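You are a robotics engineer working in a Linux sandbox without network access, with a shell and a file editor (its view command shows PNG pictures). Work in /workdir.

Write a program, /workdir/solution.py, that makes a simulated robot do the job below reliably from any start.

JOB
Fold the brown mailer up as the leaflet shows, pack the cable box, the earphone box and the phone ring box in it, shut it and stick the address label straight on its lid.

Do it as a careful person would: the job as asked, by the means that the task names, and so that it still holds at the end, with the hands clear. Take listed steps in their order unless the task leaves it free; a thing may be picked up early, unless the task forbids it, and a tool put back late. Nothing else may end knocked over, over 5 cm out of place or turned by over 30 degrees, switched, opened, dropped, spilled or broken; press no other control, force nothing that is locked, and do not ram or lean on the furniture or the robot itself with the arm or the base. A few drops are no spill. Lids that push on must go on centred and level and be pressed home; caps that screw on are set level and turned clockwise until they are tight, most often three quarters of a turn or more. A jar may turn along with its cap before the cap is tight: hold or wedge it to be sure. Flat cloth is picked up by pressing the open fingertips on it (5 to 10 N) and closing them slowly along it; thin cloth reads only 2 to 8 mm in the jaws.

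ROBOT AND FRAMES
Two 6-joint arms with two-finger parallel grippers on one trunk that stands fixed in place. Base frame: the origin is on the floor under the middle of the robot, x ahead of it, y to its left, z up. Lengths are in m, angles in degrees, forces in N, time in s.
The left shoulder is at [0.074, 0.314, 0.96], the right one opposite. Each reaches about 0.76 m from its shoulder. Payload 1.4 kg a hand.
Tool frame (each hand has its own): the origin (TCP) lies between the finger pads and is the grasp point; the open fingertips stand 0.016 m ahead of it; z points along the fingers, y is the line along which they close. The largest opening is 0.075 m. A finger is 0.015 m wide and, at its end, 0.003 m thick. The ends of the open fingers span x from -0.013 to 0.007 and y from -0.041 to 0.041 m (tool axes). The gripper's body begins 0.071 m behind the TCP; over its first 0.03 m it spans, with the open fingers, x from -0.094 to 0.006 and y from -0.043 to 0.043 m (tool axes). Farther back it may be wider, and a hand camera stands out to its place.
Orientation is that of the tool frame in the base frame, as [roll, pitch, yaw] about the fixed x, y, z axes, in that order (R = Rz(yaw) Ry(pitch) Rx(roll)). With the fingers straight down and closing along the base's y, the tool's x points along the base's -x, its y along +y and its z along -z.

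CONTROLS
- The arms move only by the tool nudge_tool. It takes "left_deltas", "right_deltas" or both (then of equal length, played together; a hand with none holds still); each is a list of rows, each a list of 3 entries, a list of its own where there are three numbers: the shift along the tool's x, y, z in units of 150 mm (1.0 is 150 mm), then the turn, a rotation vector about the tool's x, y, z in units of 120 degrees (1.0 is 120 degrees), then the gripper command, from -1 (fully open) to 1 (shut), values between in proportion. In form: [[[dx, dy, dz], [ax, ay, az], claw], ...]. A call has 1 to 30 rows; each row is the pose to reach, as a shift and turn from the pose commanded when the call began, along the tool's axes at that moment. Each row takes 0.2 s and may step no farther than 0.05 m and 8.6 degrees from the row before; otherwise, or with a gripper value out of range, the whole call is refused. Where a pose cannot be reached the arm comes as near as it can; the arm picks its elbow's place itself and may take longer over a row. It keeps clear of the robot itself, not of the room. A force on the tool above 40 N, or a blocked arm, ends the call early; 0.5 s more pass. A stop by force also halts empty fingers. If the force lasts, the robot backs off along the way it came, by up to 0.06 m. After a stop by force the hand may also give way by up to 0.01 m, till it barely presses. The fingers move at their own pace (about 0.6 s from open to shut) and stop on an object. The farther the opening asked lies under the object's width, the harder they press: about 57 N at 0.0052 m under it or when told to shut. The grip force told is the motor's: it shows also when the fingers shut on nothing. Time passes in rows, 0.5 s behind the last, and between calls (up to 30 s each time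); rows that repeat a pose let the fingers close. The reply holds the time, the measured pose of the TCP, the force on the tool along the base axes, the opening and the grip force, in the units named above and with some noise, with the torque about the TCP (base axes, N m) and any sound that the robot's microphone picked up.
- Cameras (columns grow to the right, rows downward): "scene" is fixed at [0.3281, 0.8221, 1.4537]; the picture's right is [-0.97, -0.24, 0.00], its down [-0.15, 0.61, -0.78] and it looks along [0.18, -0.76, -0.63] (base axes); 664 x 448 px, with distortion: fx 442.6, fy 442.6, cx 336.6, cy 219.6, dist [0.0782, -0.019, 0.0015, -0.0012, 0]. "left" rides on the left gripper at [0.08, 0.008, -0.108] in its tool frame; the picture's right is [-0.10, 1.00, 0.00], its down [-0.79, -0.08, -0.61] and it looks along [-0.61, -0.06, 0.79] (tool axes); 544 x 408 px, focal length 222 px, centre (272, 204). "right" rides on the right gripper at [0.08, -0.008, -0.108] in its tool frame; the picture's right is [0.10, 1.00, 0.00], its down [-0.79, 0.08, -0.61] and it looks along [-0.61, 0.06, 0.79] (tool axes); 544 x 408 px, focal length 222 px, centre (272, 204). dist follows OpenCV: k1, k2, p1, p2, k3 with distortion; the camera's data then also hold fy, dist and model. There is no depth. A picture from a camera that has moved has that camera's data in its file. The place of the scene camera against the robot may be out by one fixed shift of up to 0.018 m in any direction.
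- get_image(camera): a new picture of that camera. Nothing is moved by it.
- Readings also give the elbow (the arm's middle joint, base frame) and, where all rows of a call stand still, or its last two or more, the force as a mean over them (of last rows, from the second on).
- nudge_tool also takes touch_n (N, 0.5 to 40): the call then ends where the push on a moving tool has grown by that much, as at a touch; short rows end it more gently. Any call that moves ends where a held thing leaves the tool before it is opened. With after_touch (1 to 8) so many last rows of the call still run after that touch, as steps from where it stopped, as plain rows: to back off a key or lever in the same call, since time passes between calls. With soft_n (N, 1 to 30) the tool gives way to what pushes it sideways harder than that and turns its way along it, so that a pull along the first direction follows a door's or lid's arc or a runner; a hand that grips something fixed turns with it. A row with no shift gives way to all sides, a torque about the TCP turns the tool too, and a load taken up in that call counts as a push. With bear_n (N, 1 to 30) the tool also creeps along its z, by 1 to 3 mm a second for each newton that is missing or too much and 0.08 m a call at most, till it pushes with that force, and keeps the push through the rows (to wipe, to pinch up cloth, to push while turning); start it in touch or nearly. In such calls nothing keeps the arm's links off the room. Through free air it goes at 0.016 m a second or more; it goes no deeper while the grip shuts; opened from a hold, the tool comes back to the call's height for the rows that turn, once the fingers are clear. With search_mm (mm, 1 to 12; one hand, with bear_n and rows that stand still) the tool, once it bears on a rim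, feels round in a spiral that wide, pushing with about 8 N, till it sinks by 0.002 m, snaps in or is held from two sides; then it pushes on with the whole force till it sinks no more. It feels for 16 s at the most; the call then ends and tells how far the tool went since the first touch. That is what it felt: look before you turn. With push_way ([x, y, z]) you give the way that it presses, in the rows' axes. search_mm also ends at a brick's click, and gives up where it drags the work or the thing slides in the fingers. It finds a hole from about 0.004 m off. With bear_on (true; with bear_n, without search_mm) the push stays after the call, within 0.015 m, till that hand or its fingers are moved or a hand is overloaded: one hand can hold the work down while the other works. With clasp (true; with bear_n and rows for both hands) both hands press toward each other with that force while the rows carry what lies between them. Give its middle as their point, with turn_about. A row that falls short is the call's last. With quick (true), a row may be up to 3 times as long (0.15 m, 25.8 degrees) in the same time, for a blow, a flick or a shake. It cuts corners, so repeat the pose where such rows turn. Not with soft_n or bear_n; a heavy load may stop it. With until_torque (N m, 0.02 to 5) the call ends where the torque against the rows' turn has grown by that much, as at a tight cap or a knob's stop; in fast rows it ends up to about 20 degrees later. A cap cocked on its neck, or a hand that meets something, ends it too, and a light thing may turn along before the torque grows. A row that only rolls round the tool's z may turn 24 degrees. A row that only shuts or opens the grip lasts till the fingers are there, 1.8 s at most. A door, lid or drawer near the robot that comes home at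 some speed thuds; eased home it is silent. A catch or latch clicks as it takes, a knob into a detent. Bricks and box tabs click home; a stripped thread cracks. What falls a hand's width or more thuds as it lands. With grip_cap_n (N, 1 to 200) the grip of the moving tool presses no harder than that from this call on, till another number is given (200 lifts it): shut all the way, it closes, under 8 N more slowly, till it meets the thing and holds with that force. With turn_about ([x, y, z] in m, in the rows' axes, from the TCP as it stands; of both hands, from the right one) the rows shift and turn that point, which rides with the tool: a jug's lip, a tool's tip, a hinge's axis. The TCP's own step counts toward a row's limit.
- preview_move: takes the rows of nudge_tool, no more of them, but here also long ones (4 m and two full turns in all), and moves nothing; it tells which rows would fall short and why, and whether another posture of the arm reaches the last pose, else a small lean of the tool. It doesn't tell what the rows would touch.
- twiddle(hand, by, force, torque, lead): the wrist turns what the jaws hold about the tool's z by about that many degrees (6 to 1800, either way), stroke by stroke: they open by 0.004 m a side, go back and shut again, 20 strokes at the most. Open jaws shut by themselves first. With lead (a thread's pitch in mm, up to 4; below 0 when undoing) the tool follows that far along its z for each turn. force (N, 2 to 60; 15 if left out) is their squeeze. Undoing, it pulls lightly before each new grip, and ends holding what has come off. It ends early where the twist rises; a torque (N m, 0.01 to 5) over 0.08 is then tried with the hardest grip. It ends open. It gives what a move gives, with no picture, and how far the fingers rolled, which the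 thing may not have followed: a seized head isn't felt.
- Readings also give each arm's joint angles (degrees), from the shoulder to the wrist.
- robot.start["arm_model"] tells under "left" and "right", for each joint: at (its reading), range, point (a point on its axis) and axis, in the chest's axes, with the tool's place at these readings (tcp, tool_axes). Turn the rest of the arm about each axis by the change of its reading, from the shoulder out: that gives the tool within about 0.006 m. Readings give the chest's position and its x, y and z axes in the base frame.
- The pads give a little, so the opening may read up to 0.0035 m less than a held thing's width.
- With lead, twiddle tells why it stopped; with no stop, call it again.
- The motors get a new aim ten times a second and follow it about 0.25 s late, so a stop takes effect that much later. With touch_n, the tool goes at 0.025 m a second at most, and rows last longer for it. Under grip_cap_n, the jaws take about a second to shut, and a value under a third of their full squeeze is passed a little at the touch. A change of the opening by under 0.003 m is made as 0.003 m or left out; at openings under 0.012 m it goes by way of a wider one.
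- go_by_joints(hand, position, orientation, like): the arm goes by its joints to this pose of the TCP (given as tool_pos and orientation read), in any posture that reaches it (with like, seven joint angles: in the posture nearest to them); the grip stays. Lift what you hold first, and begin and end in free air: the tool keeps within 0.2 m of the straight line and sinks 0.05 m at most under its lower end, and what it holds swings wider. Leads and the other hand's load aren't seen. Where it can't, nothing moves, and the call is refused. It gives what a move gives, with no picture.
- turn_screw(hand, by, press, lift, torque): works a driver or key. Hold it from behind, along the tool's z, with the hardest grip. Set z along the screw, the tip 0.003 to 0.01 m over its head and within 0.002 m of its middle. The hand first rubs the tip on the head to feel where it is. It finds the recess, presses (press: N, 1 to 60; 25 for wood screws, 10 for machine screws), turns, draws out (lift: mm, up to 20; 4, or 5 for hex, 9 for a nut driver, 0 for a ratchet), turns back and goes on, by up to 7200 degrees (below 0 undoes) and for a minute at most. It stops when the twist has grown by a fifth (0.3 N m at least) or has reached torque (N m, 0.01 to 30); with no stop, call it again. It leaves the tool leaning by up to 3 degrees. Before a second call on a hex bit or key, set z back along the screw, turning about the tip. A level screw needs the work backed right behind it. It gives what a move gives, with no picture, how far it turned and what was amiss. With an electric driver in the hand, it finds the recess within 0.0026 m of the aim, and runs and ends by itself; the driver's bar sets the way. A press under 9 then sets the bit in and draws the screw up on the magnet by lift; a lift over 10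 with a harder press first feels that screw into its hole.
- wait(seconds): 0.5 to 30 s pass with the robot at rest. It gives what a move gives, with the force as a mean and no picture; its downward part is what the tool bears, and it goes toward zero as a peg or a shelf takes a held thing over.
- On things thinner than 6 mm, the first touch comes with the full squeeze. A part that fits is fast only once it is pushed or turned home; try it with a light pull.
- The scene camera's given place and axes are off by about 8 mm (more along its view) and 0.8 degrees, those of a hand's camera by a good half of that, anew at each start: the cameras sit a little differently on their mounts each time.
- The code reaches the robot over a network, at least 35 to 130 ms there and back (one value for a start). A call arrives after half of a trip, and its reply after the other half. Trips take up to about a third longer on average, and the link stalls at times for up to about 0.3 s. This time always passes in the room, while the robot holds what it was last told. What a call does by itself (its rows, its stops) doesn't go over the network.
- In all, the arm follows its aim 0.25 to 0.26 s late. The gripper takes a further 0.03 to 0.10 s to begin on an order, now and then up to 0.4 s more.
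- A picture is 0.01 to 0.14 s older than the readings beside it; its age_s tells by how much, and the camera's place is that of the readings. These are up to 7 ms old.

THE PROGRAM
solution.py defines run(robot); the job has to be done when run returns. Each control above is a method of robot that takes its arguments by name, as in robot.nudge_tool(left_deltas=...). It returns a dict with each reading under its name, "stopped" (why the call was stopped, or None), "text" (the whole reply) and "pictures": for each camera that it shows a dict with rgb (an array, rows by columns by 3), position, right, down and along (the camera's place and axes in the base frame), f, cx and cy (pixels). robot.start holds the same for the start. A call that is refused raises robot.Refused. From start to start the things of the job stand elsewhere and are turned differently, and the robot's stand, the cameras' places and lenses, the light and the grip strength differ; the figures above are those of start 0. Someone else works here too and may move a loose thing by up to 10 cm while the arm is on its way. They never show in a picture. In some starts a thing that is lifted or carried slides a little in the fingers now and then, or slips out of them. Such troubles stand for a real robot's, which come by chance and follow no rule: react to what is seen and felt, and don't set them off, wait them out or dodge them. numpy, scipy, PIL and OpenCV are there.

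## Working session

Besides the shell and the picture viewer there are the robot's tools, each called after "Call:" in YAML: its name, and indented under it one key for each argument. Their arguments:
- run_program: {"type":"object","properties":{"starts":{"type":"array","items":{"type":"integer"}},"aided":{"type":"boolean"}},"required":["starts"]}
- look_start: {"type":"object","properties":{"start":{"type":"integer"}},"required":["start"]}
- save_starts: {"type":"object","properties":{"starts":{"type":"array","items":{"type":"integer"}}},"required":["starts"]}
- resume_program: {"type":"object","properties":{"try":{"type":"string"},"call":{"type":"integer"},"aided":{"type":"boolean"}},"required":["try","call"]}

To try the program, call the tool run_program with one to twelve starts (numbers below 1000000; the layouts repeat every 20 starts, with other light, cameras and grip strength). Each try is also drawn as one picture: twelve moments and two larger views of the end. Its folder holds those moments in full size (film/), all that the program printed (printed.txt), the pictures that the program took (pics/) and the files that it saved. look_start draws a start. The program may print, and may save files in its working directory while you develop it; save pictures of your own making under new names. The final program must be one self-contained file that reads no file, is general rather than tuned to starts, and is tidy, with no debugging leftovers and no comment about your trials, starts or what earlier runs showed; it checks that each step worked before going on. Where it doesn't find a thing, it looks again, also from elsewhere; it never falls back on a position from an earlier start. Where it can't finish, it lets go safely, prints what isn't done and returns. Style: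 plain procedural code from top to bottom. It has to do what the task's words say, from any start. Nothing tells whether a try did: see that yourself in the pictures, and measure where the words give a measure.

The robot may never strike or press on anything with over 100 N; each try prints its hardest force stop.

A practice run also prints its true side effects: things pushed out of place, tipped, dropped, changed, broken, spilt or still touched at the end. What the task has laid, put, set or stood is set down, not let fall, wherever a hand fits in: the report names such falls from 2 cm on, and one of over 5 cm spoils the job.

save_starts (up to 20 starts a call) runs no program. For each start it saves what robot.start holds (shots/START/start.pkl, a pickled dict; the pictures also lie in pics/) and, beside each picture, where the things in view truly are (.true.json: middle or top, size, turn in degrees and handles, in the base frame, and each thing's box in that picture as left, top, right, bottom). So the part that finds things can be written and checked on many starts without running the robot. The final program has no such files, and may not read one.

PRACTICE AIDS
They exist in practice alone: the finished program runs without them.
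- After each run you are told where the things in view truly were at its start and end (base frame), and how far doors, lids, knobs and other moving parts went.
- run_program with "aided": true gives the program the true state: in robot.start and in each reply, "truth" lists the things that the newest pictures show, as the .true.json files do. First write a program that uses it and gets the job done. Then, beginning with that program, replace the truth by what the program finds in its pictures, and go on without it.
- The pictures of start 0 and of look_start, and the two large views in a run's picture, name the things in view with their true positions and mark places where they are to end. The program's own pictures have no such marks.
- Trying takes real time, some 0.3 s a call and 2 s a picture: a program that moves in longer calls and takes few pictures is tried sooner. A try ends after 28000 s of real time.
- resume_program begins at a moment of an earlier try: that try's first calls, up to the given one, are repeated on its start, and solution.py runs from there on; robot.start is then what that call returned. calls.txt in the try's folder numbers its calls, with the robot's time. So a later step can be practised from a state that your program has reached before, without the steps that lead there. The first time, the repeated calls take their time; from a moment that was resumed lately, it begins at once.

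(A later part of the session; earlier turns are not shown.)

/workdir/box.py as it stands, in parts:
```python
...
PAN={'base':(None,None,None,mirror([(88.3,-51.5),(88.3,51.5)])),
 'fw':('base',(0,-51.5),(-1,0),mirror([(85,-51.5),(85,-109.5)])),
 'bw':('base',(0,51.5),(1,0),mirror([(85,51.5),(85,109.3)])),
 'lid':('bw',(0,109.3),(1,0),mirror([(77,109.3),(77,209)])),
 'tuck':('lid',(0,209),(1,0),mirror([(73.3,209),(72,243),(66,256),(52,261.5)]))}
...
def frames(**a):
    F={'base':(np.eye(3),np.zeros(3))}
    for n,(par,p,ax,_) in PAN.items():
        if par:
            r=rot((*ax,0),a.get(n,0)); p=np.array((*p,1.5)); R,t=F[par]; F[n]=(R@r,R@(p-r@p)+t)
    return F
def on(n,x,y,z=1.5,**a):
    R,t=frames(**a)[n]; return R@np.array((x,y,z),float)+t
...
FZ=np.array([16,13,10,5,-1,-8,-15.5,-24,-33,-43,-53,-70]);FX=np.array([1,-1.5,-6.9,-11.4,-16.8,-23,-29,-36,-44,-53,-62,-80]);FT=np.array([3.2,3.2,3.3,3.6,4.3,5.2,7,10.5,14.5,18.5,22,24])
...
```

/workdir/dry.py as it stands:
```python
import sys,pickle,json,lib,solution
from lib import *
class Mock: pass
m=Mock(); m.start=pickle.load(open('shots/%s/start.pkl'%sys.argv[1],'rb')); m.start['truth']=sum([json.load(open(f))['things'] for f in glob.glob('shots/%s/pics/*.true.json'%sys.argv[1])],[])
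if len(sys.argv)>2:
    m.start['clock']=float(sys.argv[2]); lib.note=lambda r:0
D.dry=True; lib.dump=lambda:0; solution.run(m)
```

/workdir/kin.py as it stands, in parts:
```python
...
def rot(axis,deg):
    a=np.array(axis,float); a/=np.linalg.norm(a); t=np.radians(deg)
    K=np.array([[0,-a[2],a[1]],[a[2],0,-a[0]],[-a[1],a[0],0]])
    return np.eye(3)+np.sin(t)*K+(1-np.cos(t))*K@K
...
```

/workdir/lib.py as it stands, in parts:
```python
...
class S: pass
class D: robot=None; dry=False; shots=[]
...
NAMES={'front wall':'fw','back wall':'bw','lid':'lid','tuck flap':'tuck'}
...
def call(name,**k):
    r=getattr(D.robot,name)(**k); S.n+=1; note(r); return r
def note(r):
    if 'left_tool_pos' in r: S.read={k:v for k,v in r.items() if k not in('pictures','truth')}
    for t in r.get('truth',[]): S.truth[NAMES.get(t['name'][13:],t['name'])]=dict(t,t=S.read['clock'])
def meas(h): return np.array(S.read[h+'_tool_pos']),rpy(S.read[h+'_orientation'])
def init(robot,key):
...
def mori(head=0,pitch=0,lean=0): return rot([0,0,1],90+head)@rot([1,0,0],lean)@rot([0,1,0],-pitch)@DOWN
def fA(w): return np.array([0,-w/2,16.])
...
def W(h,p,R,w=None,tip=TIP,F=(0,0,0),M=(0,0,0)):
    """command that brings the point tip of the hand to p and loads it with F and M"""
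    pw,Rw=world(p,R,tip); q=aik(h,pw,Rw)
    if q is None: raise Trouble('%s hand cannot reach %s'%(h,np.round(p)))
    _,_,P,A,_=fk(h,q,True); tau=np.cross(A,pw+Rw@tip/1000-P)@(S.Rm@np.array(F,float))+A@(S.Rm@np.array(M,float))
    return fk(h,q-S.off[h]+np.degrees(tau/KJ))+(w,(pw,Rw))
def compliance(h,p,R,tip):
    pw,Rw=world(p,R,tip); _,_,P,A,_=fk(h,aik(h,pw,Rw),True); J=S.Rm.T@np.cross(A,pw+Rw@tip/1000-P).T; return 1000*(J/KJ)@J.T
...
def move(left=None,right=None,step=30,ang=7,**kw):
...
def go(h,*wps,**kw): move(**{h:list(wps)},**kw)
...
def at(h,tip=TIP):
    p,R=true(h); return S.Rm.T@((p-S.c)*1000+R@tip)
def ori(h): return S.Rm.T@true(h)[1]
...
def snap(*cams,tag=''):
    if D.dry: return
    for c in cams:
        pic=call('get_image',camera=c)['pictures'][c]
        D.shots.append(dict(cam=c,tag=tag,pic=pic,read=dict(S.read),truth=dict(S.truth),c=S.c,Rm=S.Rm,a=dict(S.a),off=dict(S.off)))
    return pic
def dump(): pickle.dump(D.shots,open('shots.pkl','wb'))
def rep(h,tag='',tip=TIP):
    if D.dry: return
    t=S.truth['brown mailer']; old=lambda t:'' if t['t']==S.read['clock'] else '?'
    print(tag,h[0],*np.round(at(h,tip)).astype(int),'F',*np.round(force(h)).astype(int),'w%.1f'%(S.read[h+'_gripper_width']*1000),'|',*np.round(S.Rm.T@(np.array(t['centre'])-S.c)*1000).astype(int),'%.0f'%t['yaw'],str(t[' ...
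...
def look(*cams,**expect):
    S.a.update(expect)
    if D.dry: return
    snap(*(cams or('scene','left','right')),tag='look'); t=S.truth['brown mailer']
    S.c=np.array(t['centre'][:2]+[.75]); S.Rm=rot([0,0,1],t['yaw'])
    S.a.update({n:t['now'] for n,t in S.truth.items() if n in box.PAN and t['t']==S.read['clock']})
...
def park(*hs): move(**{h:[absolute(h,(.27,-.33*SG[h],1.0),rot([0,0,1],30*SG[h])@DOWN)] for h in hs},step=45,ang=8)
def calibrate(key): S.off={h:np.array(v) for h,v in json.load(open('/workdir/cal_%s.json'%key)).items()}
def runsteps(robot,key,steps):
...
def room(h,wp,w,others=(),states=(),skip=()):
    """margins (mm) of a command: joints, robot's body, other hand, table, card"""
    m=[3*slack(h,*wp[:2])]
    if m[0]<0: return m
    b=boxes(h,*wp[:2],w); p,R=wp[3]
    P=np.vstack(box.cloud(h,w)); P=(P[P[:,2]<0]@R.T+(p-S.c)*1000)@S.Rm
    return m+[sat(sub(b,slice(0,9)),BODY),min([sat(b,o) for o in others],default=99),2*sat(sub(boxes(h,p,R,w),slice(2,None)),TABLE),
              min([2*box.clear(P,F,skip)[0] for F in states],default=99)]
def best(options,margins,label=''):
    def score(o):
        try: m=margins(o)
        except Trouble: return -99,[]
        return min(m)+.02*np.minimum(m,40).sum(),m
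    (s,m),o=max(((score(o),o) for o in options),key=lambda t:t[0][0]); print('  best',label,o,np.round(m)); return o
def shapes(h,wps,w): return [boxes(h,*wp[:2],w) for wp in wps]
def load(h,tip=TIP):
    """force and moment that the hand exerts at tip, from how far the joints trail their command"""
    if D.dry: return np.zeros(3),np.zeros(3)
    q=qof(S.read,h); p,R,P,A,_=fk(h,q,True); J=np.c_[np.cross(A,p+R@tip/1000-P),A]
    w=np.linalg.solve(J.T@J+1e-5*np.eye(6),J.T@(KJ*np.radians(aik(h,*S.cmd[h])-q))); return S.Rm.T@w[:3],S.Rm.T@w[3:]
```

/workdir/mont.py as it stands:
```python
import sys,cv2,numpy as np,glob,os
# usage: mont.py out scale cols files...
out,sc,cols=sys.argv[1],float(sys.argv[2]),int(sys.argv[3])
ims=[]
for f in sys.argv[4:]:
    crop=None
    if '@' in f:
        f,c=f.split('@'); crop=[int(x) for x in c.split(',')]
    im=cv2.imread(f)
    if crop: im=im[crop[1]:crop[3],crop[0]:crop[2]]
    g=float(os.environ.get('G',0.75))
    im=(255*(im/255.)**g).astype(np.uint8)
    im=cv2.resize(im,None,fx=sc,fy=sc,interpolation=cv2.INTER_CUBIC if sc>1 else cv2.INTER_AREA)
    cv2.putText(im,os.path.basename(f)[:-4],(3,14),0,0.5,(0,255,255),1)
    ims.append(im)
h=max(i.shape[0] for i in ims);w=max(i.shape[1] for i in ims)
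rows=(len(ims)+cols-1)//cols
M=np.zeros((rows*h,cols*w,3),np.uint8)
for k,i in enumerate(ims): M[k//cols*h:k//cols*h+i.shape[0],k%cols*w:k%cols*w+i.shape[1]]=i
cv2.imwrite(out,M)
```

```bash
cd /workdir && cp steps.py steps_old.py && python3 - <<'E'
import re
s=open('lib.py').read()
s=s.replace("""    for t in r.get('truth',[]): S.truth[NAMES.get(t['name'][13:],t['name'])]=dict(t,t=S.read['clock'])
""","""    new={NAMES.get(t['name'][13:],t['name']):dict(t,t=S.read['clock']) for t in r.get('truth',[])}; S.truth.update(new)
    if 'brown mailer' in new and new['brown mailer']['tilt']<2:
        b=new['brown mailer']; Rb=rot([0,0,1],b['yaw'])
        for n,kids,e in(('bw',('lid','lbe','rbe'),(0,1,0)),('fw',('lfe','rfe'),(0,-1,0)),('low',('lwt',),(-1,0,0)),('row',('rwt',),(1,0,0))):
            k=next((k for k in kids if k in new),None)
            if n not in new and k:
                p=Rb.T@(np.array(new[k]['pivot'])-b['centre'])*1000; S.truth[n]=dict(t=S.read['clock'],now=(np.degrees(np.arctan2(p[2],p@e-(51.5 if e[1] else 88.3)))+90)%360-90)
""")
s+='''
def rest(t):
    if not D.dry: call('wait',seconds=t)
'''
open('lib.py','w').write(s)
s=open('box.py').read()
s=s.replace("BULK=","""FINE=np.array([(x,y,z) for z in np.arange(16,-70,-2.5) for x0,t in[(np.interp(-z,-FZ,FX),np.interp(-z,-FZ,FT))] for x in np.linspace(x0,6.5,int((6.5-x0)/4)+2) for y in(0,t*(0.35+0.65*(x-x0)/(6.5-x0)))])
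def fingers(w): return np.vstack([FINE*[1,-1,1]-[0,w/2,0],FINE+[0,w/2,0]])
def outside(Q,n):
    V=np.array(PAN[n][3]); E=np.roll(V,-1,0)-V
    N=E[:,::-1]*[1,-1]/np.linalg.norm(E,axis=1)[:,None]; N*=np.sign(((V-V.mean(0))*N).sum(1))[:,None]
    return (Q[...,:2]@N.T-(V*N).sum(1)).max(-1)
BULK=""")
open('box.py','w').write(s)
E
cat > steps.py <<'E'
from lib import *
X,Y,Z=np.eye(3)
def pin(h,x,y,R,N,F=(0,0),Mz=0,w=0,high=90):
    """press the fingertips on the card"""
    p=np.array([x,y,3.]); go(h,W(h,p+high*Z,R,w),W(h,p+12*Z,R),step=40); go(h,W(h,p,R,F=-3*Z),step=8)
    p=at(h); go(h,W(h,p,R,F=(*F,-N),M=Mz*Z),step=12); rep(h,'pin')
def unpin(h,up=80):
    p,R=at(h),ori(h); go(h,W(h,p+3*Z,R),W(h,p+up*Z,R),step=25)
def yaw(): return np.degrees(np.arctan2(S.Rm[1,0],S.Rm[0,0]))
def drag(x,y,turn):
    R={h:mori(45*SG[h],20,0) for h in H}; p={h:np.array([100.*SG[h],10,3]) for h in H}
    move(**{h:[W(h,p[h]+90*Z,R[h],0),W(h,p[h]+12*Z,R[h])] for h in H},step=40)
    move(**{h:[W(h,p[h],R[h],F=-8*Z)] for h in H},step=8); p={h:at(h) for h in H}
    c0,R0,y0=S.c,S.Rm,yaw(); c1=np.array([x,y,.75]); path={h:[] for h in H}
    way={h:(c1-c0)*1000+(rot(Z,turn)-R0)@p[h] for h in H}
    for t in np.linspace(0,1,6)[1:]:
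        S.c=c0+t*(c1-c0); S.Rm=rot(Z,y0+t*(turn-y0))
        for h in H: path[h].append(W(h,p[h],R[h],F=-8*Z+4.5*S.Rm.T@way[h]/(np.linalg.norm(way[h])+3)))
    move(**path,step=12); rep('left'); rep('right'); move(**{h:[W(h,at(h)+3*Z,R[h]),W(h,at(h)+90*Z,R[h])] for h in H},step=25); park(*H); look(); rep('right','dragged')
def catch(h,edge,inw,R,w,tip,pre,gap=7):
    """plant the tip outside an edge and load it against the edge; returns the table's level"""
    edge=np.array([*edge,0.]); inw=np.array([*inw,0.]); p=edge-gap*inw
    go(h,W(h,p+70*Z,R,w,tip),W(h,p+9*Z,R,w,tip),step=40); go(h,W(h,p-4*Z,R,w,tip),step=6); edge[2]=at(h,tip)[2] if not D.dry else 3
    C=compliance(h,edge,R,tip); go(h,W(h,edge,R,w,tip,inw*pre-Z*(C[2]@inw*pre+3)/C[2,2]),step=8); rep(h,'catch',tip)
    return edge[2]
def spring(a): return np.clip(np.minimum(a,20+.23*(a-20)),0,40)
def square(): calibrate(D.key); park(*H); look(); drag(.335,-.04,-90); print(S.c)
def hold(h,spots,N,F,path,states,Mz=0,w=0,ww=0,high=90):
    """pin the card at one of the spots, clear of the other hand's path and of the card's states"""
    others=shapes(OTHER[h],path,ww); states=[frames(**{**S.a,**a}) for a in states]
    skip=[n for n in box.PAN if all(F_[n][0][2,2]>.98 and F_[n][1][2]<8 for F_ in states)]
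    R=lambda o:mori(o[1]*SG[h],o[2],o[3]*SG[h])
    o=best(itertools.product(spots,(0,45,90),(10,25,35),(0,) if w else(-30,-15,0,15,30)),lambda o:room(h,W(h,(*o[0],3),R(o),F=(*F,-N)),w,others,states,skip),'pin')
    pin(h,*o[0],R(o),N,F,Mz,w,high)
def chain(a): return dict(bw=a,lid=min(9,.55*a),tuck=0)
def tuckarc(a,R,w,pre,t,dz=0,x=72.5,z=1.5):
    p=on('tuck',x,228,z,**chain(a)); r=p-[x,51.5,1.5]
    return W('right',p+dz*Z,R,w,fA(w),-pre*X+t*np.cross(X,r)/np.linalg.norm(r))
def tucklift(pre=6):
    h='right'; w=60; A=fA(w); p0=best((10,15,20,25,30),lambda p:room(h,tuckarc(0,mori(0,p,8),w,pre,0),w)[:1]+[60-p]); R=lambda a:mori(0,p0+min(a,22),8); angs=range(5,41,5)
    hold('left',[(-10,5),(-30,0)],26,(pre,0),[tuckarc(a,R(a),w,pre,.5) for a in(0,20,40)],[chain(40)],-.6,75,60)
    z0=catch(h,(72.5,228),(-1,0),R(0),w,A,pre); go(h,tuckarc(0,R(0),w,pre,0,z0-1.5),step=5)
    go(h,*[tuckarc(a,R(a),w,pre,.5,z0-1.5) for a in angs],step=25); rep(h,'up',A)
    go(h,tuckarc(40,R(40),w,-5,0)); unpin('left'); look(bw=15); rep(h,'off',A)
def tuckpush(): pass
def law(): pass
def touch(h,n,xy,a,R,f,w=0,tip=TIP,gap=0,flat=0):
    """command that lays the fingers against the outside of panel n at angles a and pushes with f"""
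    Rn,t=frames(**{**S.a,**a})[n]; away=-Rn[:,2]*[1,1,1-flat]; away/=np.linalg.norm(away)
    p=Rn@(*xy,0)+t+np.arange(50)[:,None]*away; P=box.fingers(w); P=P[P[:,1]*tip[1]>=0]
    Q=(p[:,None]+(P-tip)@R.T-t)@Rn; k=np.argmin(((Q[...,2]>0)&(box.outside(Q,n)<0)).any(1))
    return W(h,p[k]+gap*away,R,w,tip,f*Rn[:,2])
def lidhold(phi,tilt,w,F=(0,0,0),v=240,dy=0,up=0):
    """right hand on the tuck flap; the base raised by phi about the front crease, the lid at tilt"""
    p=np.array([0,-51.5,1.5])+103*rot(X,phi)@Y+(v-51.5)*rot(X,tilt)@Y
    return W('right',p+[25,dy,up],mori(90,10,90-tilt),w,GP,F)
def frontcrease():
    h='right'; park('left'); look(); T=on('tuck',25,261.5,**S.a); R=mori(90,10,-10); A=fA(75)
    go(h,W(h,at(h)+[80,0,0],ori(h)),W(h,T+[100,15,30],R,75,A),W(h,T+[0,20,20],R,75,A)); go(h,W(h,T+[0,20,-30],R,75,A),step=15)
    go(h,lidhold(0,100,75,dy=-30),step=15); rep(h,'hook'); go(h,lidhold(0,100,30,dy=-10),*[lidhold(0,100,0)]*3,step=10); snap('scene'); rep(h,'grip')
    S.c=np.array([.375,S.c[1],.75]); S.Rm=rot(Z,-90); go(h,lidhold(0,100,0,up=5),lidhold(0,100,0),step=10); look('scene'); rep(h,'moved')
    hold('left',[(-65,-90)],14,(0,0),[lidhold(45,120,0)],[dict(bw=100)])
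    for phi in(15,30,45): go(h,lidhold(phi,100+phi*.45,0,1.5*Z),step=15); snap('scene'); rep(h,phi)
    rest(15); go(h,lidhold(20,109,0),lidhold(0,95,0),step=15); go(h,lidhold(0,95,75)); go(h,lidhold(0,95,75,up=50)); unpin('left'); look(fw=25,bw=80); rep(h,'off')
def frontpush():
    h='right'; R=mori(90,20,-20); a0=S.a['fw']; arc=lambda a,f,gap=0:touch(h,'fw',(55,-98),dict(fw=a),R,f,gap=gap,flat=float(a<60))
    go(h,W(h,(130,-100,230),R,0),W(h,(55,-135,90),R))
    hold('left',[(-70,12),(-55,12)],22,(0,-2),[arc(90,3),arc(140,3)],[dict(fw=137),dict(fw=60)])
    go(h,arc(a0,0,12),step=15); rep(h,'in')
    for angs in((a0+8,a0+20),(60,75),(90,105),(120,140)): go(h,*[arc(a,3) for a in angs],step=10); snap('scene'); rep(h,angs[1])
    rest(25); go(h,*[arc(a,0) for a in(115,90,60)],step=15); go(h,W(h,at(h)+70*Z,R)); look(fw=80); rep(h,'off')
E
cat > solution.py <<'E'
import sys; sys.path.insert(0,'/workdir')
from steps import *
def run(robot): runsteps(robot,'10',[square,tucklift,tuckpush,law,lambda:unpin('left'),frontcrease,frontpush])
E
ls -t st | head -2; sed -i 's/^    S.a.update(expect)/    S.a.update(expect)/' lib.py; python3 - <<'E'
import pickle,glob,os
f=max(glob.glob('/workdir/st/*.pkl'),key=os.path.getmtime); d=pickle.load(open(f,'rb')); d['a'].update(bw=82,lid=19); pickle.dump(d,open(f,'wb')); print(f)
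E
python3 dry.py 10 133.0
```

```text
10_133.10.pkl
10_66.10.pkl
/workdir/st/10_133.10.pkl
resumed /workdir/st/10_133.10.pkl 133.0
== <lambda>
== frontcrease
  best pin ((-65, -90), 90, 35, 0) [117.  40.  43.  62.  56.]
  !! ['left'] {'slack': 12, 'body': 55, 'hands': -7}
== frontpush
  best pin ((-70, 12), 90, 25, -15) [154.  73.  39.  79.  -0.]
== end
```

```bash
cd /workdir && grep -h "== before" runs/03[1-5]*/printed.txt; python3 - <<'E'
s=open('steps.py').read()
a=s.index("def tucklift"); b=s.index("def touch")
s=s[:a]+'''def backarc(a,f,x=58,gap=0): return touch('right','tuck',(x,228),chain(a) if f else dict(bw=a),mori(0,np.clip(20-a/5,-5,20),40),f,gap=gap)
def tucklift(pre=6):
    h='right'; w=60; A=fA(w); p0=best((10,15,20,25,30),lambda p:room(h,tuckarc(0,mori(0,p,8),w,pre,0),w)[:1]+[60-p]); R=lambda a:mori(0,p0+min(a,22),8); angs=range(5,36,5)
    hold('left',[(-10,5),(-30,0),(-30,-10)],26,(pre,0),[tuckarc(a,R(a),w,pre,.5) for a in(0,20,35)]+[backarc(85,1)],[chain(85)],-.6,75,60)
    z0=catch(h,(72.5,228),(-1,0),R(0),w,A,pre); go(h,tuckarc(0,R(0),w,pre,0,z0-1.5),step=5)
    go(h,*[tuckarc(a,R(a),w,pre,.5,z0-1.5) for a in angs],step=25); rest(10); rep(h,'up',A)
    go(h,tuckarc(35,R(35),w,-5,0)); p=at('left'); go('left',W('left',p,ori('left'),F=-14*Z)); look('scene','right',bw=15); rep(h,'off',A)
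def tuckpush():
    h='right'; a0=S.a['bw']; p=on('tuck',0,228,-14,**S.a); R=mori(0,20-a0/5,40)
    go(h,W(h,p+[110,0,40],R,0),W(h,p+[90,0,0],R),W(h,p+[58,0,0],R),step=15); rep(h,'in')
    go(h,*[backarc(a,1) for a in np.linspace(a0+8,85,6)],step=25); rest(10); snap('scene'); rep(h,'held')
    go(h,*[backarc(a,0) for a in(70,50,35)],step=40); unpin('left'); look('scene','right',bw=48); rep(h,'off')
def backfold():
    h='right'; pin('left',-150,0,mori(-45,10,-20),16,(0,1))
    go(h,*[backarc(a,1) for a in np.linspace(S.a['bw'],136,7)],step=30); rest(30); snap('scene'); rep(h,'held')
    go(h,*[backarc(a,0) for a in(115,90,65)],step=40); unpin('left'); look('scene','right',bw=80); rep(h,'off')
'''+s[b:]
s=s.replace("go(h,W(h,p+high*Z,R,w),W(h,p+12*Z,R),step=40)","go(h,W(h,p+high*Z-50*R[:,2]*[1,1,0],R,w),W(h,p+12*Z,R),step=40)")
s=s.replace("go(h,W(h,p+3*Z,R),W(h,p+up*Z,R),step=25)","go(h,W(h,p+3*Z,R),W(h,p+up*Z-50*R[:,2]*[1,1,0],R),step=25)")
open('steps.py','w').write(s)
E
cat > solution.py <<'E'
import sys; sys.path.insert(0,'/workdir')
from steps import *
def run(robot): runsteps(robot,'10',[square,tucklift,tuckpush,backfold,frontcrease,frontpush])
E
ls -la st; python3 dry.py 10 16.8
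```

```text
== before square call 1
== before tucklift call 14
== before end call 31
== before tucklift call 15
== before tucklift call 15
== before square call 1
== before tucklift call 14
== before tuckpush call 28
== before end call 47
== before tuckpush call 29
== before end call 49
total 112
drwxr-xr-x 2 agent agent 4096 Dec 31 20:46 .
drwxr-xr-x 9 agent agent 4096 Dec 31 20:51 ..
-rw-r--r-- 1 agent agent 5818 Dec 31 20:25 10_1.10.pkl
-rw-r--r-- 1 agent agent 8365 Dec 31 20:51 10_133.10.pkl
-rw-r--r-- 1 agent agent 7152 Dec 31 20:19 10_16.00.pkl
-rw-r--r-- 1 agent agent 7149 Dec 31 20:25 10_16.80.pkl
-rw-r--r-- 1 agent agent 7152 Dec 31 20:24 10_17.10.pkl
-rw-r--r-- 1 agent agent 7995 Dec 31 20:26 10_38.60.pkl
-rw-r--r-- 1 agent agent 7987 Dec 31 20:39 10_39.70.pkl
-rw-r--r-- 1 agent agent 7998 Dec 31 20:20 10_45.50.pkl
-rw-r--r-- 1 agent agent 8418 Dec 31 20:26 10_59.30.pkl
-rw-r--r-- 1 agent agent 8453 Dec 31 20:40 10_65.00.pkl
-rw-r--r-- 1 agent agent 8458 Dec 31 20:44 10_66.10.pkl
resumed /workdir/st/10_16.80.pkl 16.8
== tucklift
  best  15 [115.  45.]
  best pin ((-30, -10), 90, 35, 0) [167.  73.  49.  62.   6.]
== tuckpush
== backfold
== frontcrease
  best pin ((-65, -90), 90, 35, 15) [158.  70.  51.  45.  66.]
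== frontpush
  best pin ((-70, 12), 90, 25, 0) [172. 113.  45. 110.  16.]
== end
```

Call:
resume_program:
  try: "034_start10"
  call: 14
  aided: true

```text
start 10: the program ran to its end; ended at 144 s after 57 calls; force stops 0; side effects: ob box on the floor; picture: runs/037_start10/film.png
truly, at the start (base frame, m): brown mailer middle [0.42, -0.037, 0.751], turned -96.0 degrees; cable box middle [0.519, 0.364, 0.762], turned 41.0 degrees; brown mailer inside top [0.424, -0.037, 0.753], turned -96.0 degrees; earphone box middle [0.568, 0.303, 0.762], turned 33.0 degrees; phone ring box middle [0.616, 0.242, 0.762], turned 44.0 degrees; address label middle [0.511, -0.415, 0.825], turned -90.0 degrees; brown mailer right front ear middle [0.33, -0.135, 0.751], turned to -0.0 degrees (shut 90.0, open 0.0); brown mailer front wall middle [0.34, -0.028, 0.751], turned to 0.0 degrees (shut 90.0, open 0.0); brown mailer right outer wall middle [0.407, -0.153, 0.751], turned to -0.0 degrees (shut 90.0, open 0.0); brown mailer right wall top middle [0.404, -0.185, 0.751], turned to -0.0 degrees (shut 90.0, open 0.0); brown mailer right inner wall middle [0.4, -0.217, 0.751], turned to -0.0 degrees (shut 90.0, open 0.0); brown mailer left front ear middle [0.353, 0.079, 0.751], turned to -0.0 degrees (shut 90.0, open 0.0); brown mailer right back ear middle [0.487, -0.152, 0.751], turned to 0.0 degrees (shut 90.0, open 0.0); brown mailer back wall middle [0.5, -0.045, 0.751], turned to -0.0 degrees (shut 90.0, open 0.0); brown mailer left outer wall middle [0.433, 0.08, 0.751], turned to -0.0 degrees (shut 90.0, open 0.0); brown mailer left wall top middle [0.436, 0.112, 0.751], turned to -0.0 degrees (shut 90.0, open 0.0)
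truly, at the end (base frame, m): cable box middle [0.519, 0.364, 0.762], turned 41.0 degrees; earphone box middle [0.568, 0.303, 0.762], turned 33.0 degrees; phone ring box middle [0.616, 0.242, 0.762], turned 44.0 degrees; address label middle [0.511, -0.415, 0.825], turned -90.0 degrees; picking tray middle [0.568, 0.303, 0.757], turned 38.0 degrees
truly, parts that move: brown mailer right front ear turns from 90 (shut) to 0 (open) degrees: -0 at the start, -0 to -0 on the way, 0 at the end; brown mailer front wall turns from 90 (shut) to 0 (open) degrees: 0 at the start, -1.3 to 0 on the way, -1.3 at the end; brown mailer right outer wall turns from 90 (shut) to 0 (open) degrees: -0 at the start, -0.1 to 0.2 on the way, -0.1 at the end; brown mailer right wall top turns from 90 (shut) to 0 (open) degrees: -0 at the start, -0 to 0.1 on the way, -0 at the end; brown mailer right inner wall turns from 90 (shut) to 0 (open) degrees: -0 at the start, -0 to -0 on the way, -0 at the end; brown mailer left front ear turns from 90 (shut) to 0 (open) degrees: -0 at the start, -0 to 0.1 on the way, 0.1 at the end; brown mailer right back ear turns from 90 (shut) to 0 (open) degrees: 0 at the start, 0 to 0 on the way, 0 at the end; brown mailer back wall turns from 90 (shut) to 0 (open) degrees: -0 at the start, -0 to 97.6 on the way, 66.1 at the end
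resumed /workdir/st/10_16.80.pkl 16.8
== before tucklift call 15
  best  15 [115.  45.]
  best pin ((-30, -10), 90, 35, 0) [167.  73.  49.  62.   6.]
pin l -33 -18 3 F -5 4 24 w74.5 | 0 0 2 -92 0 |
catch r 55 230 3 F 5 -4 1 w60.2 | -2 1 2 -90 0 |
up r 31 186 129 F -1 1 0 w59.9 | -2 1 1 -89 0 | bw=5
off r 116 176 114 F 0 0 0 w59.9 | 0 0 1 -89 0 | bw=5
== before tuckpush call 29
in r 66 231 2 F 3 -3 2 w0.0 | 0 0 2 -89 0 | bw=5
held r 70 73 169 F 3 4 -2 w0.0 | 1 -3 2 -91 0 | bw=78 lid=8 tuck=-4
off r 53 216 76 F 0 0 0 w0.0 | 0 0 1 -90 0 | bw=41
== before backfold call 38
pin l -153 1 1 F 0 -1 15 w0.0 | 0 0 2 -90 0 | bw=40 fw=-2
held r 62 -81 114 F 0 0 1 w0.0 | -2 -42 2 -106 0 | bw=120 fw=-2 lid=7 lwing=-16
off r 18 194 156 F -1 -1 0 w0.0 | 0 0 2 -102 0 | bw=64 fw=-2 lwing=-12
== before frontcrease call 49
hook r 21 -7 177 F -1 1 0 w74.5 | 5 -50 -33 -101 36 | bw=66 fw=-2? lwing=-12
   extra: {'heard': 'thud'}
grip r 23 21 176 F 0 0 0 w0.0 | -160 36 -708 -87 51 | bw=66? fw=-2? lwing=-12?
moved r 174 21 178 F 1 -2 -1 w0.0 | 0 0 -708 -87 51 | bw=66? fw=-2? lwing=-12?
  best pin ((-65, -90), 90, 35, 15) [114.  65.  33.  45.  64.]
pin l -87 -91 -18 F 0 -1 1 w0.0 | 0 0 -708 -87 51 | bw=66? fw=-2? lwing=-12?
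15 r 20 0 206 F 3 -2 -1 w0.0 | 0 0 -708 -87 51 | bw=66? fw=-2? lwing=-12?
30 r 20 -30 220 F 1 0 -1 w0.0 | 0 0 -708 -87 51 | bw=66? fw=-2? lwing=-12?
   extra: {'right hand out of reach, approached as far as the arm can': 'row 1 (row 1: the arm would meet the other arm; short by 0.011 m and 2.0 degrees)'}
TROUBLE stopped: None
```

```bash
cd /workdir && grep -h "catch" runs/03[1-4]*/printed.txt; python3 mont.py v/a.png 0.62 4 runs/037_start10/pics/*scene.png
```

```text
catch r 68 234 4 F 4 1 3 w55.2 | 0 0 1 -92 0 |
catch r 67 234 3 F 6 -4 2 w60.5 | 0 0 1 -92 0 |
catch r 65 227 3 F 4 4 0 w60.2 | 0 0 1 -92 0 |
```

View /workdir/v/a.png

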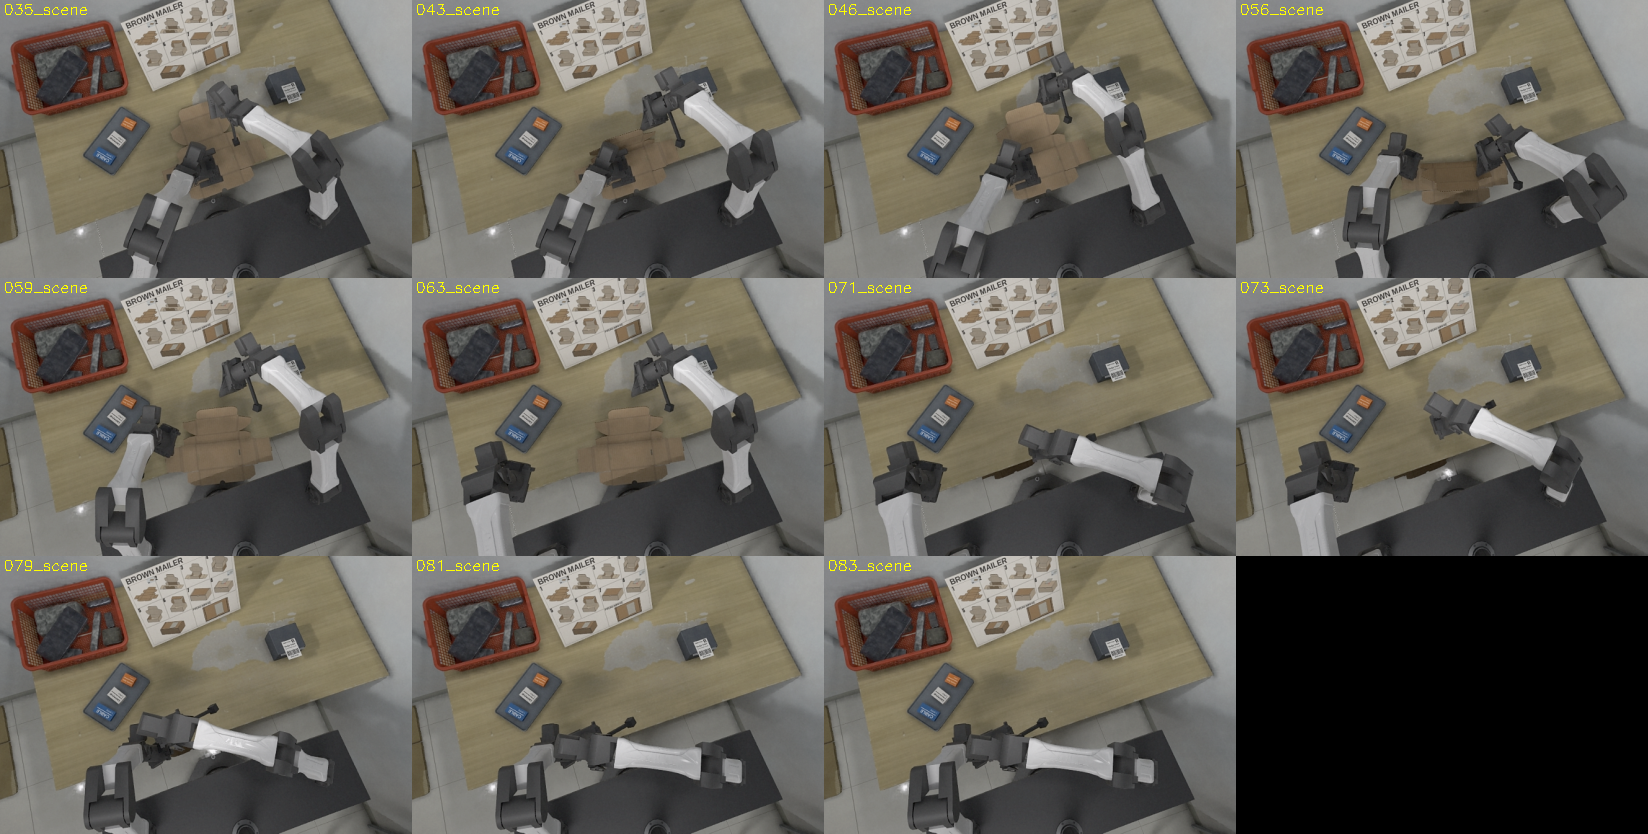

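```bash
cd /workdir && python3 - <<'E'
s=open('steps.py').read()
a=s.index("def hold"); b=s.index("def chain")
s=s[:a]+'''def hold(h,spots,N,F,path,states,Mz=0,ww=0,high=90,heads=(0,45,90)):
    """pin the card at one of the spots, clear of the other hand's path and of the card's states"""
    others=shapes(OTHER[h],path,ww); states=[frames(**{**S.a,**a}) for a in states]
    skip=[n for n in box.PAN if all(F_[n][0][2,2]>.98 and abs(F_[n][1][2])<8 for F_ in states)]
    R=lambda o:mori(o[1]*SG[h],o[2])
    o=best(itertools.product(spots,heads,(5,15,25,35)),lambda o:room(h,W(h,(*o[0][:2],3),R(o),F=(*F,-N)),(*o[0],75)[2],others,states,skip),'pin')
    pin(h,*o[0][:2],R(o),N,F,Mz,(*o[0],75)[2],high)
'''+s[b:]
a=s.index("def tucklift"); b=s.index("def touch")
s=s[:a]+'''def tucklift(pre=5.5):
    h='right'; w=60; A=fA(w); p0=best((10,15,20,25,30),lambda p:room(h,tuckarc(0,mori(0,p,8),w,pre,0),w)[:1]+[60-p]); R=lambda a:mori(0,p0+min(a,22),8); angs=range(5,31,5)
    hold('left',[(-45,38)],30,(pre/2,0),[tuckarc(a,R(a),w,pre,.5) for a in(0,30)],[chain(30)],-.5,60,heads=(0,))
    z0=catch(h,(72.5,228),(-1,0),R(0),w,A,pre); go(h,tuckarc(0,R(0),w,pre,0,z0-1.5),step=5)
    go(h,*[tuckarc(a,R(a),w,pre,.5,z0-1.5) for a in angs],step=25); rest(10); snap('scene'); rep(h,'up',A)
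    go(h,tuckarc(30,R(30),w,-5,0)); unpin('left'); look('scene','right',bw=15); rep(h,'off',A)
def tuckpush():
    h='right'; a0=S.a['bw']; p=on('tuck',0,228,-14,**S.a); R=mori(0,20-a0/5,40); go(h,W(h,p+[110,0,40],R,0))
    hold('left',[(-80,-10),(-70,0),(-80,10)],16,(0,1),[backarc(a,1) for a in(50,90)],[chain(90)])
    go(h,W(h,p+[90,0,0],R),W(h,p+[58,0,0],R),step=15); rep(h,'in')
    go(h,*[backarc(a,1) for a in np.linspace(a0+8,90,6)],step=25); rest(10); snap('scene'); rep(h,'held')
    go(h,*[backarc(a,0) for a in(70,50,35)],step=40); unpin('left'); look('scene','right',bw=48); rep(h,'off')
def backfold():
    h='right'; hold('left',[(-175,10),(-190,10)],22,(0,1),[backarc(136,1)],[chain(a) for a in(90,110,125,137)],.1,heads=(90,))
    go(h,*[backarc(a,1) for a in np.linspace(S.a['bw'],136,7)],step=30); rest(30); snap('scene'); rep(h,'held')
    go(h,*[backarc(a,0) for a in(115,90,65)],step=40); look('scene','right',bw=80); rep(h,'off')
'''+s[b:]
s=s.replace("h='right'; park('left'); look(); T=","h='right'; T=").replace("snap('scene'); rep(h,'grip')","snap('scene'); rep(h,'grip'); unpin('left')")
s=s.replace("S.c=np.array([.375,","S.c=np.array([.395,").replace("hold('left',[(-65,-90)],14,","hold('left',[(-50,-85),(-80,-85)],14,").replace("[dict(bw=100)])","[dict(bw=100)],heads=(0,))")
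s=s.replace("[(-70,12),(-55,12)],22","[(-70,15,0),(-55,15,0),(-70,15,20),(-80,15)],22")
open('steps.py','w').write(s)
E
python3 dry.py 10 16.8
```

```text
resumed /workdir/st/10_16.80.pkl 16.8
== tucklift
  best  15 [115.  45.]
  best pin ((-45, 38), 0, 25) [185.  23.   5. 110.  44.]
== tuckpush
  best pin ((-80, -10), 90, 35) [149.  96. 142.  62.  -1.]
== backfold
  best pin ((-190, 10), 90, 35) [130. 116. 220.  62.  67.]
== frontcrease
  best pin ((-80, -85), 0, 5) [165.  36.  -3. 132.  53.]
  !! ['left'] {'slack': 37, 'body': 47, 'hands': -61}
  !! ['left'] {'slack': 52, 'body': 44, 'hands': -56}
  !! ['left'] {'slack': 54, 'body': 36, 'hands': -35}
  !! ['right'] {'slack': 30, 'body': 99, 'hands': -23}
  !! ['right'] {'slack': 36, 'body': 99, 'hands': -22}
  !! ['right'] {'slack': 40, 'body': 99, 'hands': -9}
  !! ['right'] {'slack': 19, 'body': 99, 'hands': -21}
  !! ['right'] {'slack': 19, 'body': 99, 'hands': -15}
  !! ['right'] {'slack': 6, 'body': 99, 'hands': -16}
  !! ['left'] {'slack': 39, 'body': 41, 'hands': -51}
== frontpush
  !! ['right'] {'slack': 16, 'body': 35, 'hands': -39}
  best pin ((-70, 15, 0), 90, 35) [184. 126.  74.  62.  11.]
== end
```

```bash
cd /workdir && python3 - <<'E'
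s=open('steps.py').read()
s=s.replace("R=lambda o:mori(o[1]*SG[h],o[2])","R=lambda o:mori(o[1]*SG[h],o[2],o[3]*SG[h])")
s=s.replace("o=best(itertools.product(spots,heads,(5,15,25,35)),","o=best([o for o in itertools.product(spots,heads,(5,15,25,35),(0,-15,15,30)) if o[3]==0 or o[0][2:]==(0,)],")
s=s.replace("[(-50,-85),(-80,-85)],14,","[(-70,-85,0)],14,").replace("[dict(bw=100)],heads=(0,))","[dict(bw=100)])").replace("lidhold(45,120,0)]","lidhold(45,111,0),lidhold(0,100,0)]").replace("100+phi*.45","100+phi/4").replace("lidhold(20,109,0)","lidhold(20,105,0)")
s=s.replace("p+[25,dy,up]","p+[35,dy,up]").replace("on('tuck',25,261.5","on('tuck',35,261.5")
s=s.replace("unpin('left'); look(fw=25,bw=80)","unpin('left'); park('left'); look(fw=25,bw=80)")
s=s.replace("[(-80,-10),(-70,0),(-80,10)],16","[(-80,-15),(-80,-10,50),(-80,-5,40)],18")
open('steps.py','w').write(s)
E
python3 dry.py 10 16.8
```

```text
resumed /workdir/st/10_16.80.pkl 16.8
== tucklift
  best  15 [115.  45.]
  best pin ((-45, 38), 0, 25, 0) [185.  23.   5. 110.  44.]
== tuckpush
  best pin ((-80, -10, 50), 90, 5, 0) [160. 105.  28. 132.   9.]
== backfold
  best pin ((-190, 10), 90, 35, 0) [130. 116. 220.  62.  67.]
== frontcrease
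  best pin ((-70, -85, 0), 90, 35, 0) [131.  63.  35.  62. 126.]
== frontpush
  best pin ((-70, 15, 0), 90, 35, 0) [184. 126.  74.  62.  11.]
== end
```

Call:
resume_program:
  try: "034_start10"
  call: 14
  aided: true

```text
start 10: the program ran to its end; ended at 124 s after 42 calls; force stops 0; side effects: ob box left inner is still touched; picture: runs/038_start10/film.png
truly, at the start (base frame, m): brown mailer middle [0.42, -0.037, 0.751], turned -96.0 degrees; cable box middle [0.519, 0.364, 0.762], turned 41.0 degrees; brown mailer inside top [0.424, -0.037, 0.753], turned -96.0 degrees; earphone box middle [0.568, 0.303, 0.762], turned 33.0 degrees; phone ring box middle [0.616, 0.242, 0.762], turned 44.0 degrees; address label middle [0.511, -0.415, 0.825], turned -90.0 degrees; brown mailer right front ear middle [0.33, -0.135, 0.751], turned to -0.0 degrees (shut 90.0, open 0.0); brown mailer front wall middle [0.34, -0.028, 0.751], turned to 0.0 degrees (shut 90.0, open 0.0); brown mailer right outer wall middle [0.407, -0.153, 0.751], turned to -0.0 degrees (shut 90.0, open 0.0); brown mailer right wall top middle [0.404, -0.185, 0.751], turned to -0.0 degrees (shut 90.0, open 0.0); brown mailer right inner wall middle [0.4, -0.217, 0.751], turned to -0.0 degrees (shut 90.0, open 0.0); brown mailer left front ear middle [0.353, 0.079, 0.751], turned to -0.0 degrees (shut 90.0, open 0.0); brown mailer right back ear middle [0.487, -0.152, 0.751], turned to 0.0 degrees (shut 90.0, open 0.0); brown mailer back wall middle [0.5, -0.045, 0.751], turned to -0.0 degrees (shut 90.0, open 0.0); brown mailer left outer wall middle [0.433, 0.08, 0.751], turned to -0.0 degrees (shut 90.0, open 0.0); brown mailer left wall top middle [0.436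, 0.112, 0.751], turned to -0.0 degrees (shut 90.0, open 0.0)
truly, at the end (base frame, m): brown mailer middle [0.347, -0.038, 0.752], turned -91.0 degrees; cable box middle [0.519, 0.364, 0.762], turned 41.0 degrees; brown mailer inside top [0.351, -0.039, 0.753], turned -91.0 degrees; earphone box middle [0.568, 0.303, 0.762], turned 33.0 degrees; phone ring box middle [0.616, 0.242, 0.762], turned 44.0 degrees; address label middle [0.511, -0.415, 0.825], turned -90.0 degrees; brown mailer left inner wall middle [0.351, 0.143, 0.751], turned to 0.0 degrees (shut 90.0, open 0.0); brown mailer left wall top middle [0.35, 0.111, 0.752], turned to -0.1 degrees (shut 90.0, open 0.0); brown mailer left outer wall middle [0.35, 0.079, 0.752], turned to -0.0 degrees (shut 90.0, open 0.0); brown mailer left back ear middle [0.428, 0.067, 0.756], turned to 1.1 degrees (shut 90.0, open 0.0); brown mailer left front ear middle [0.27, 0.071, 0.752], turned to 1.0 degrees (shut 90.0, open 0.0); brown mailer right lid wing middle [0.504, -0.14, 0.765], turned to 0.0 degrees (shut 90.0, open 0.0); brown mailer lid middle [0.506, -0.042, 0.765], turned to -2.1 degrees (shut 90.0, open 0.0); brown mailer right back ear middle [0.423, -0.148, 0.756], turned to -0.0 degrees (shut 90.0, open 0.0); brown mailer tuck flap middle [0.58, -0.044, 0.774], turned to 0.0 degrees (shut 90.0, open 0.0); brown mailer back wall middle [0.427, -0.04, 0.756], turned to 8.3 degrees (shut 90.0, open 0.0)
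truly, parts that move: brown mailer right front ear turns from 90 (shut) to 0 (open) degrees: -0 at the start, -0 to -0 on the way, -0 at the end; brown mailer front wall turns from 90 (shut) to 0 (open) degrees: 0 at the start, 0 to 0 on the way, 0 at the end; brown mailer right outer wall turns from 90 (shut) to 0 (open) degrees: -0 at the start, -0 to -0 on the way, 0 at the end; brown mailer right wall top turns from 90 (shut) to 0 (open) degrees: -0 at the start, -0 to 0.1 on the way, -0 at the end; brown mailer right inner wall turns from 90 (shut) to 0 (open) degrees: -0 at the start, -0 to -0 on the way, -0 at the end; brown mailer left front ear turns from 90 (shut) to 0 (open) degrees: -0 at the start, -0 to 1 on the way, 1 at the end; brown mailer right back ear turns from 90 (shut) to 0 (open) degrees: 0 at the start, 0 to 0 on the way, -0 at the end; brown mailer back wall turns from 90 (shut) to 0 (open) degrees: -0 at the start, -0 to 28 on the way, 8.3 at the end
resumed /workdir/st/10_16.80.pkl 16.8
== before tucklift call 15
  best  15 [115.  45.]
  best pin ((-45, 38), 0, 25, 0) [185.  23.   5. 110.  44.]
pin l -46 26 -1 F -1 2 27 w74.5 | 0 0 1 -92 0 |
catch r 67 227 3 F 3 3 -1 w60.2 | 0 0 1 -92 0 |
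up r 67 195 103 F 4 2 -1 w60.2 | 0 1 1 -92 0 | bw=28 lid=11
off r 106 189 100 F 0 0 0 w59.9 | 0 0 2 -92 0 | bw=9 lid=-2
== before tuckpush call 30
  best pin ((-80, -10, 50), 90, 5, 0) [159. 106.  28. 132.   9.]
pin l -85 -13 3 F 2 1 19 w49.6 | 0 0 2 -92 0 | bw=9 lid=-2
in r 64 228 12 F 1 -1 1 w0.0 | 0 0 2 -91 0 | bw=8 lid=-2
held r 59 35 176 F 0 0 0 w0.0 | -1 0 2 -91 0 | bw=8
off r 62 214 76 F 1 0 0 w0.0 | 0 0 2 -91 0 | bw=9
== before backfold call 43
  best pin ((-190, 10), 90, 35, 0) [133. 112. 220.  62.  67.]
pin l -196 1 0 F -1 3 21 w74.5 | 0 0 2 -91 0 | bw=9
held r 60 -87 113 F 0 0 0 w0.0 | 0 0 2 -91 0 | bw=8
off r 58 143 154 F 0 -2 0 w0.0 | 0 0 2 -91 0 | bw=8 fw=-2 lid=-2
== before frontcrease call 53
TROUBLE right hand cannot reach [ 35. 280.  46.]
```

```bash
cd /workdir && python3 - <<'E'
s=open('steps.py').read()
s=s.replace("def backarc(a,f,x=58,gap=0): return touch('right','tuck',(x,228),chain(a) if f else dict(bw=a),mori(0,np.clip(20-a/5,-5,20),40),f,gap=gap)",
"def backarc(a,f): return touch('right','tuck',(45,228),chain(a) if f else dict(bw=a),mori(0,np.clip(20-a/5,-5,20),50),f,side=-f*X)")
s=s.replace("gap=0,flat=0):","gap=0,flat=0,side=0):").replace("R,w,tip,f*Rn[:,2])","R,w,tip,f*Rn[:,2]+side)")
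s=s.replace("p=on('tuck',0,228,-14,**S.a); R=mori(0,20-a0/5,40); go(h,W(h,p+[110,0,40],R,0))","p=on('tuck',0,228,**S.a)*[1,1,0]+2*Z; R=mori(0,20-a0/5,50); go(h,W(h,p+[100,0,70],R,0))")
s=s.replace("go(h,W(h,p+[90,0,0],R),W(h,p+[58,0,0],R),step=15)","go(h,W(h,p+[88,0,0],R),W(h,p+[48,0,0],R),step=12)").replace("np.linspace(a0+8,90,6)","np.linspace(a0+12,90,6)")
s=s.replace("[(-80,-15),(-80,-10,50),(-80,-5,40)],18","[(-80,-15),(-80,-10,55)],24")
open('steps.py','w').write(s)
E
ls -t st | head -4; python3 dry.py 10 $(grep -w "^30" runs/038_start10/calls.txt | awk '{print $2}')
```

```text
10_124.00.pkl
10_79.70.pkl
10_49.90.pkl
10_17.90.pkl
resumed /workdir/st/10_49.90.pkl 49.9
== tuckpush
  best pin ((-80, -15), 90, 35, 0) [143.  74. 133.  62.   8.]
== backfold
  best pin ((-190, 10), 90, 35, 0) [130. 117. 208.  62.  67.]
== frontcrease
  best pin ((-70, -85, 0), 90, 35, 0) [131.  63.  35.  62. 133.]
== frontpush
  best pin ((-70, 15, 0), 90, 35, 0) [184. 126.  74.  62.  12.]
== end
```

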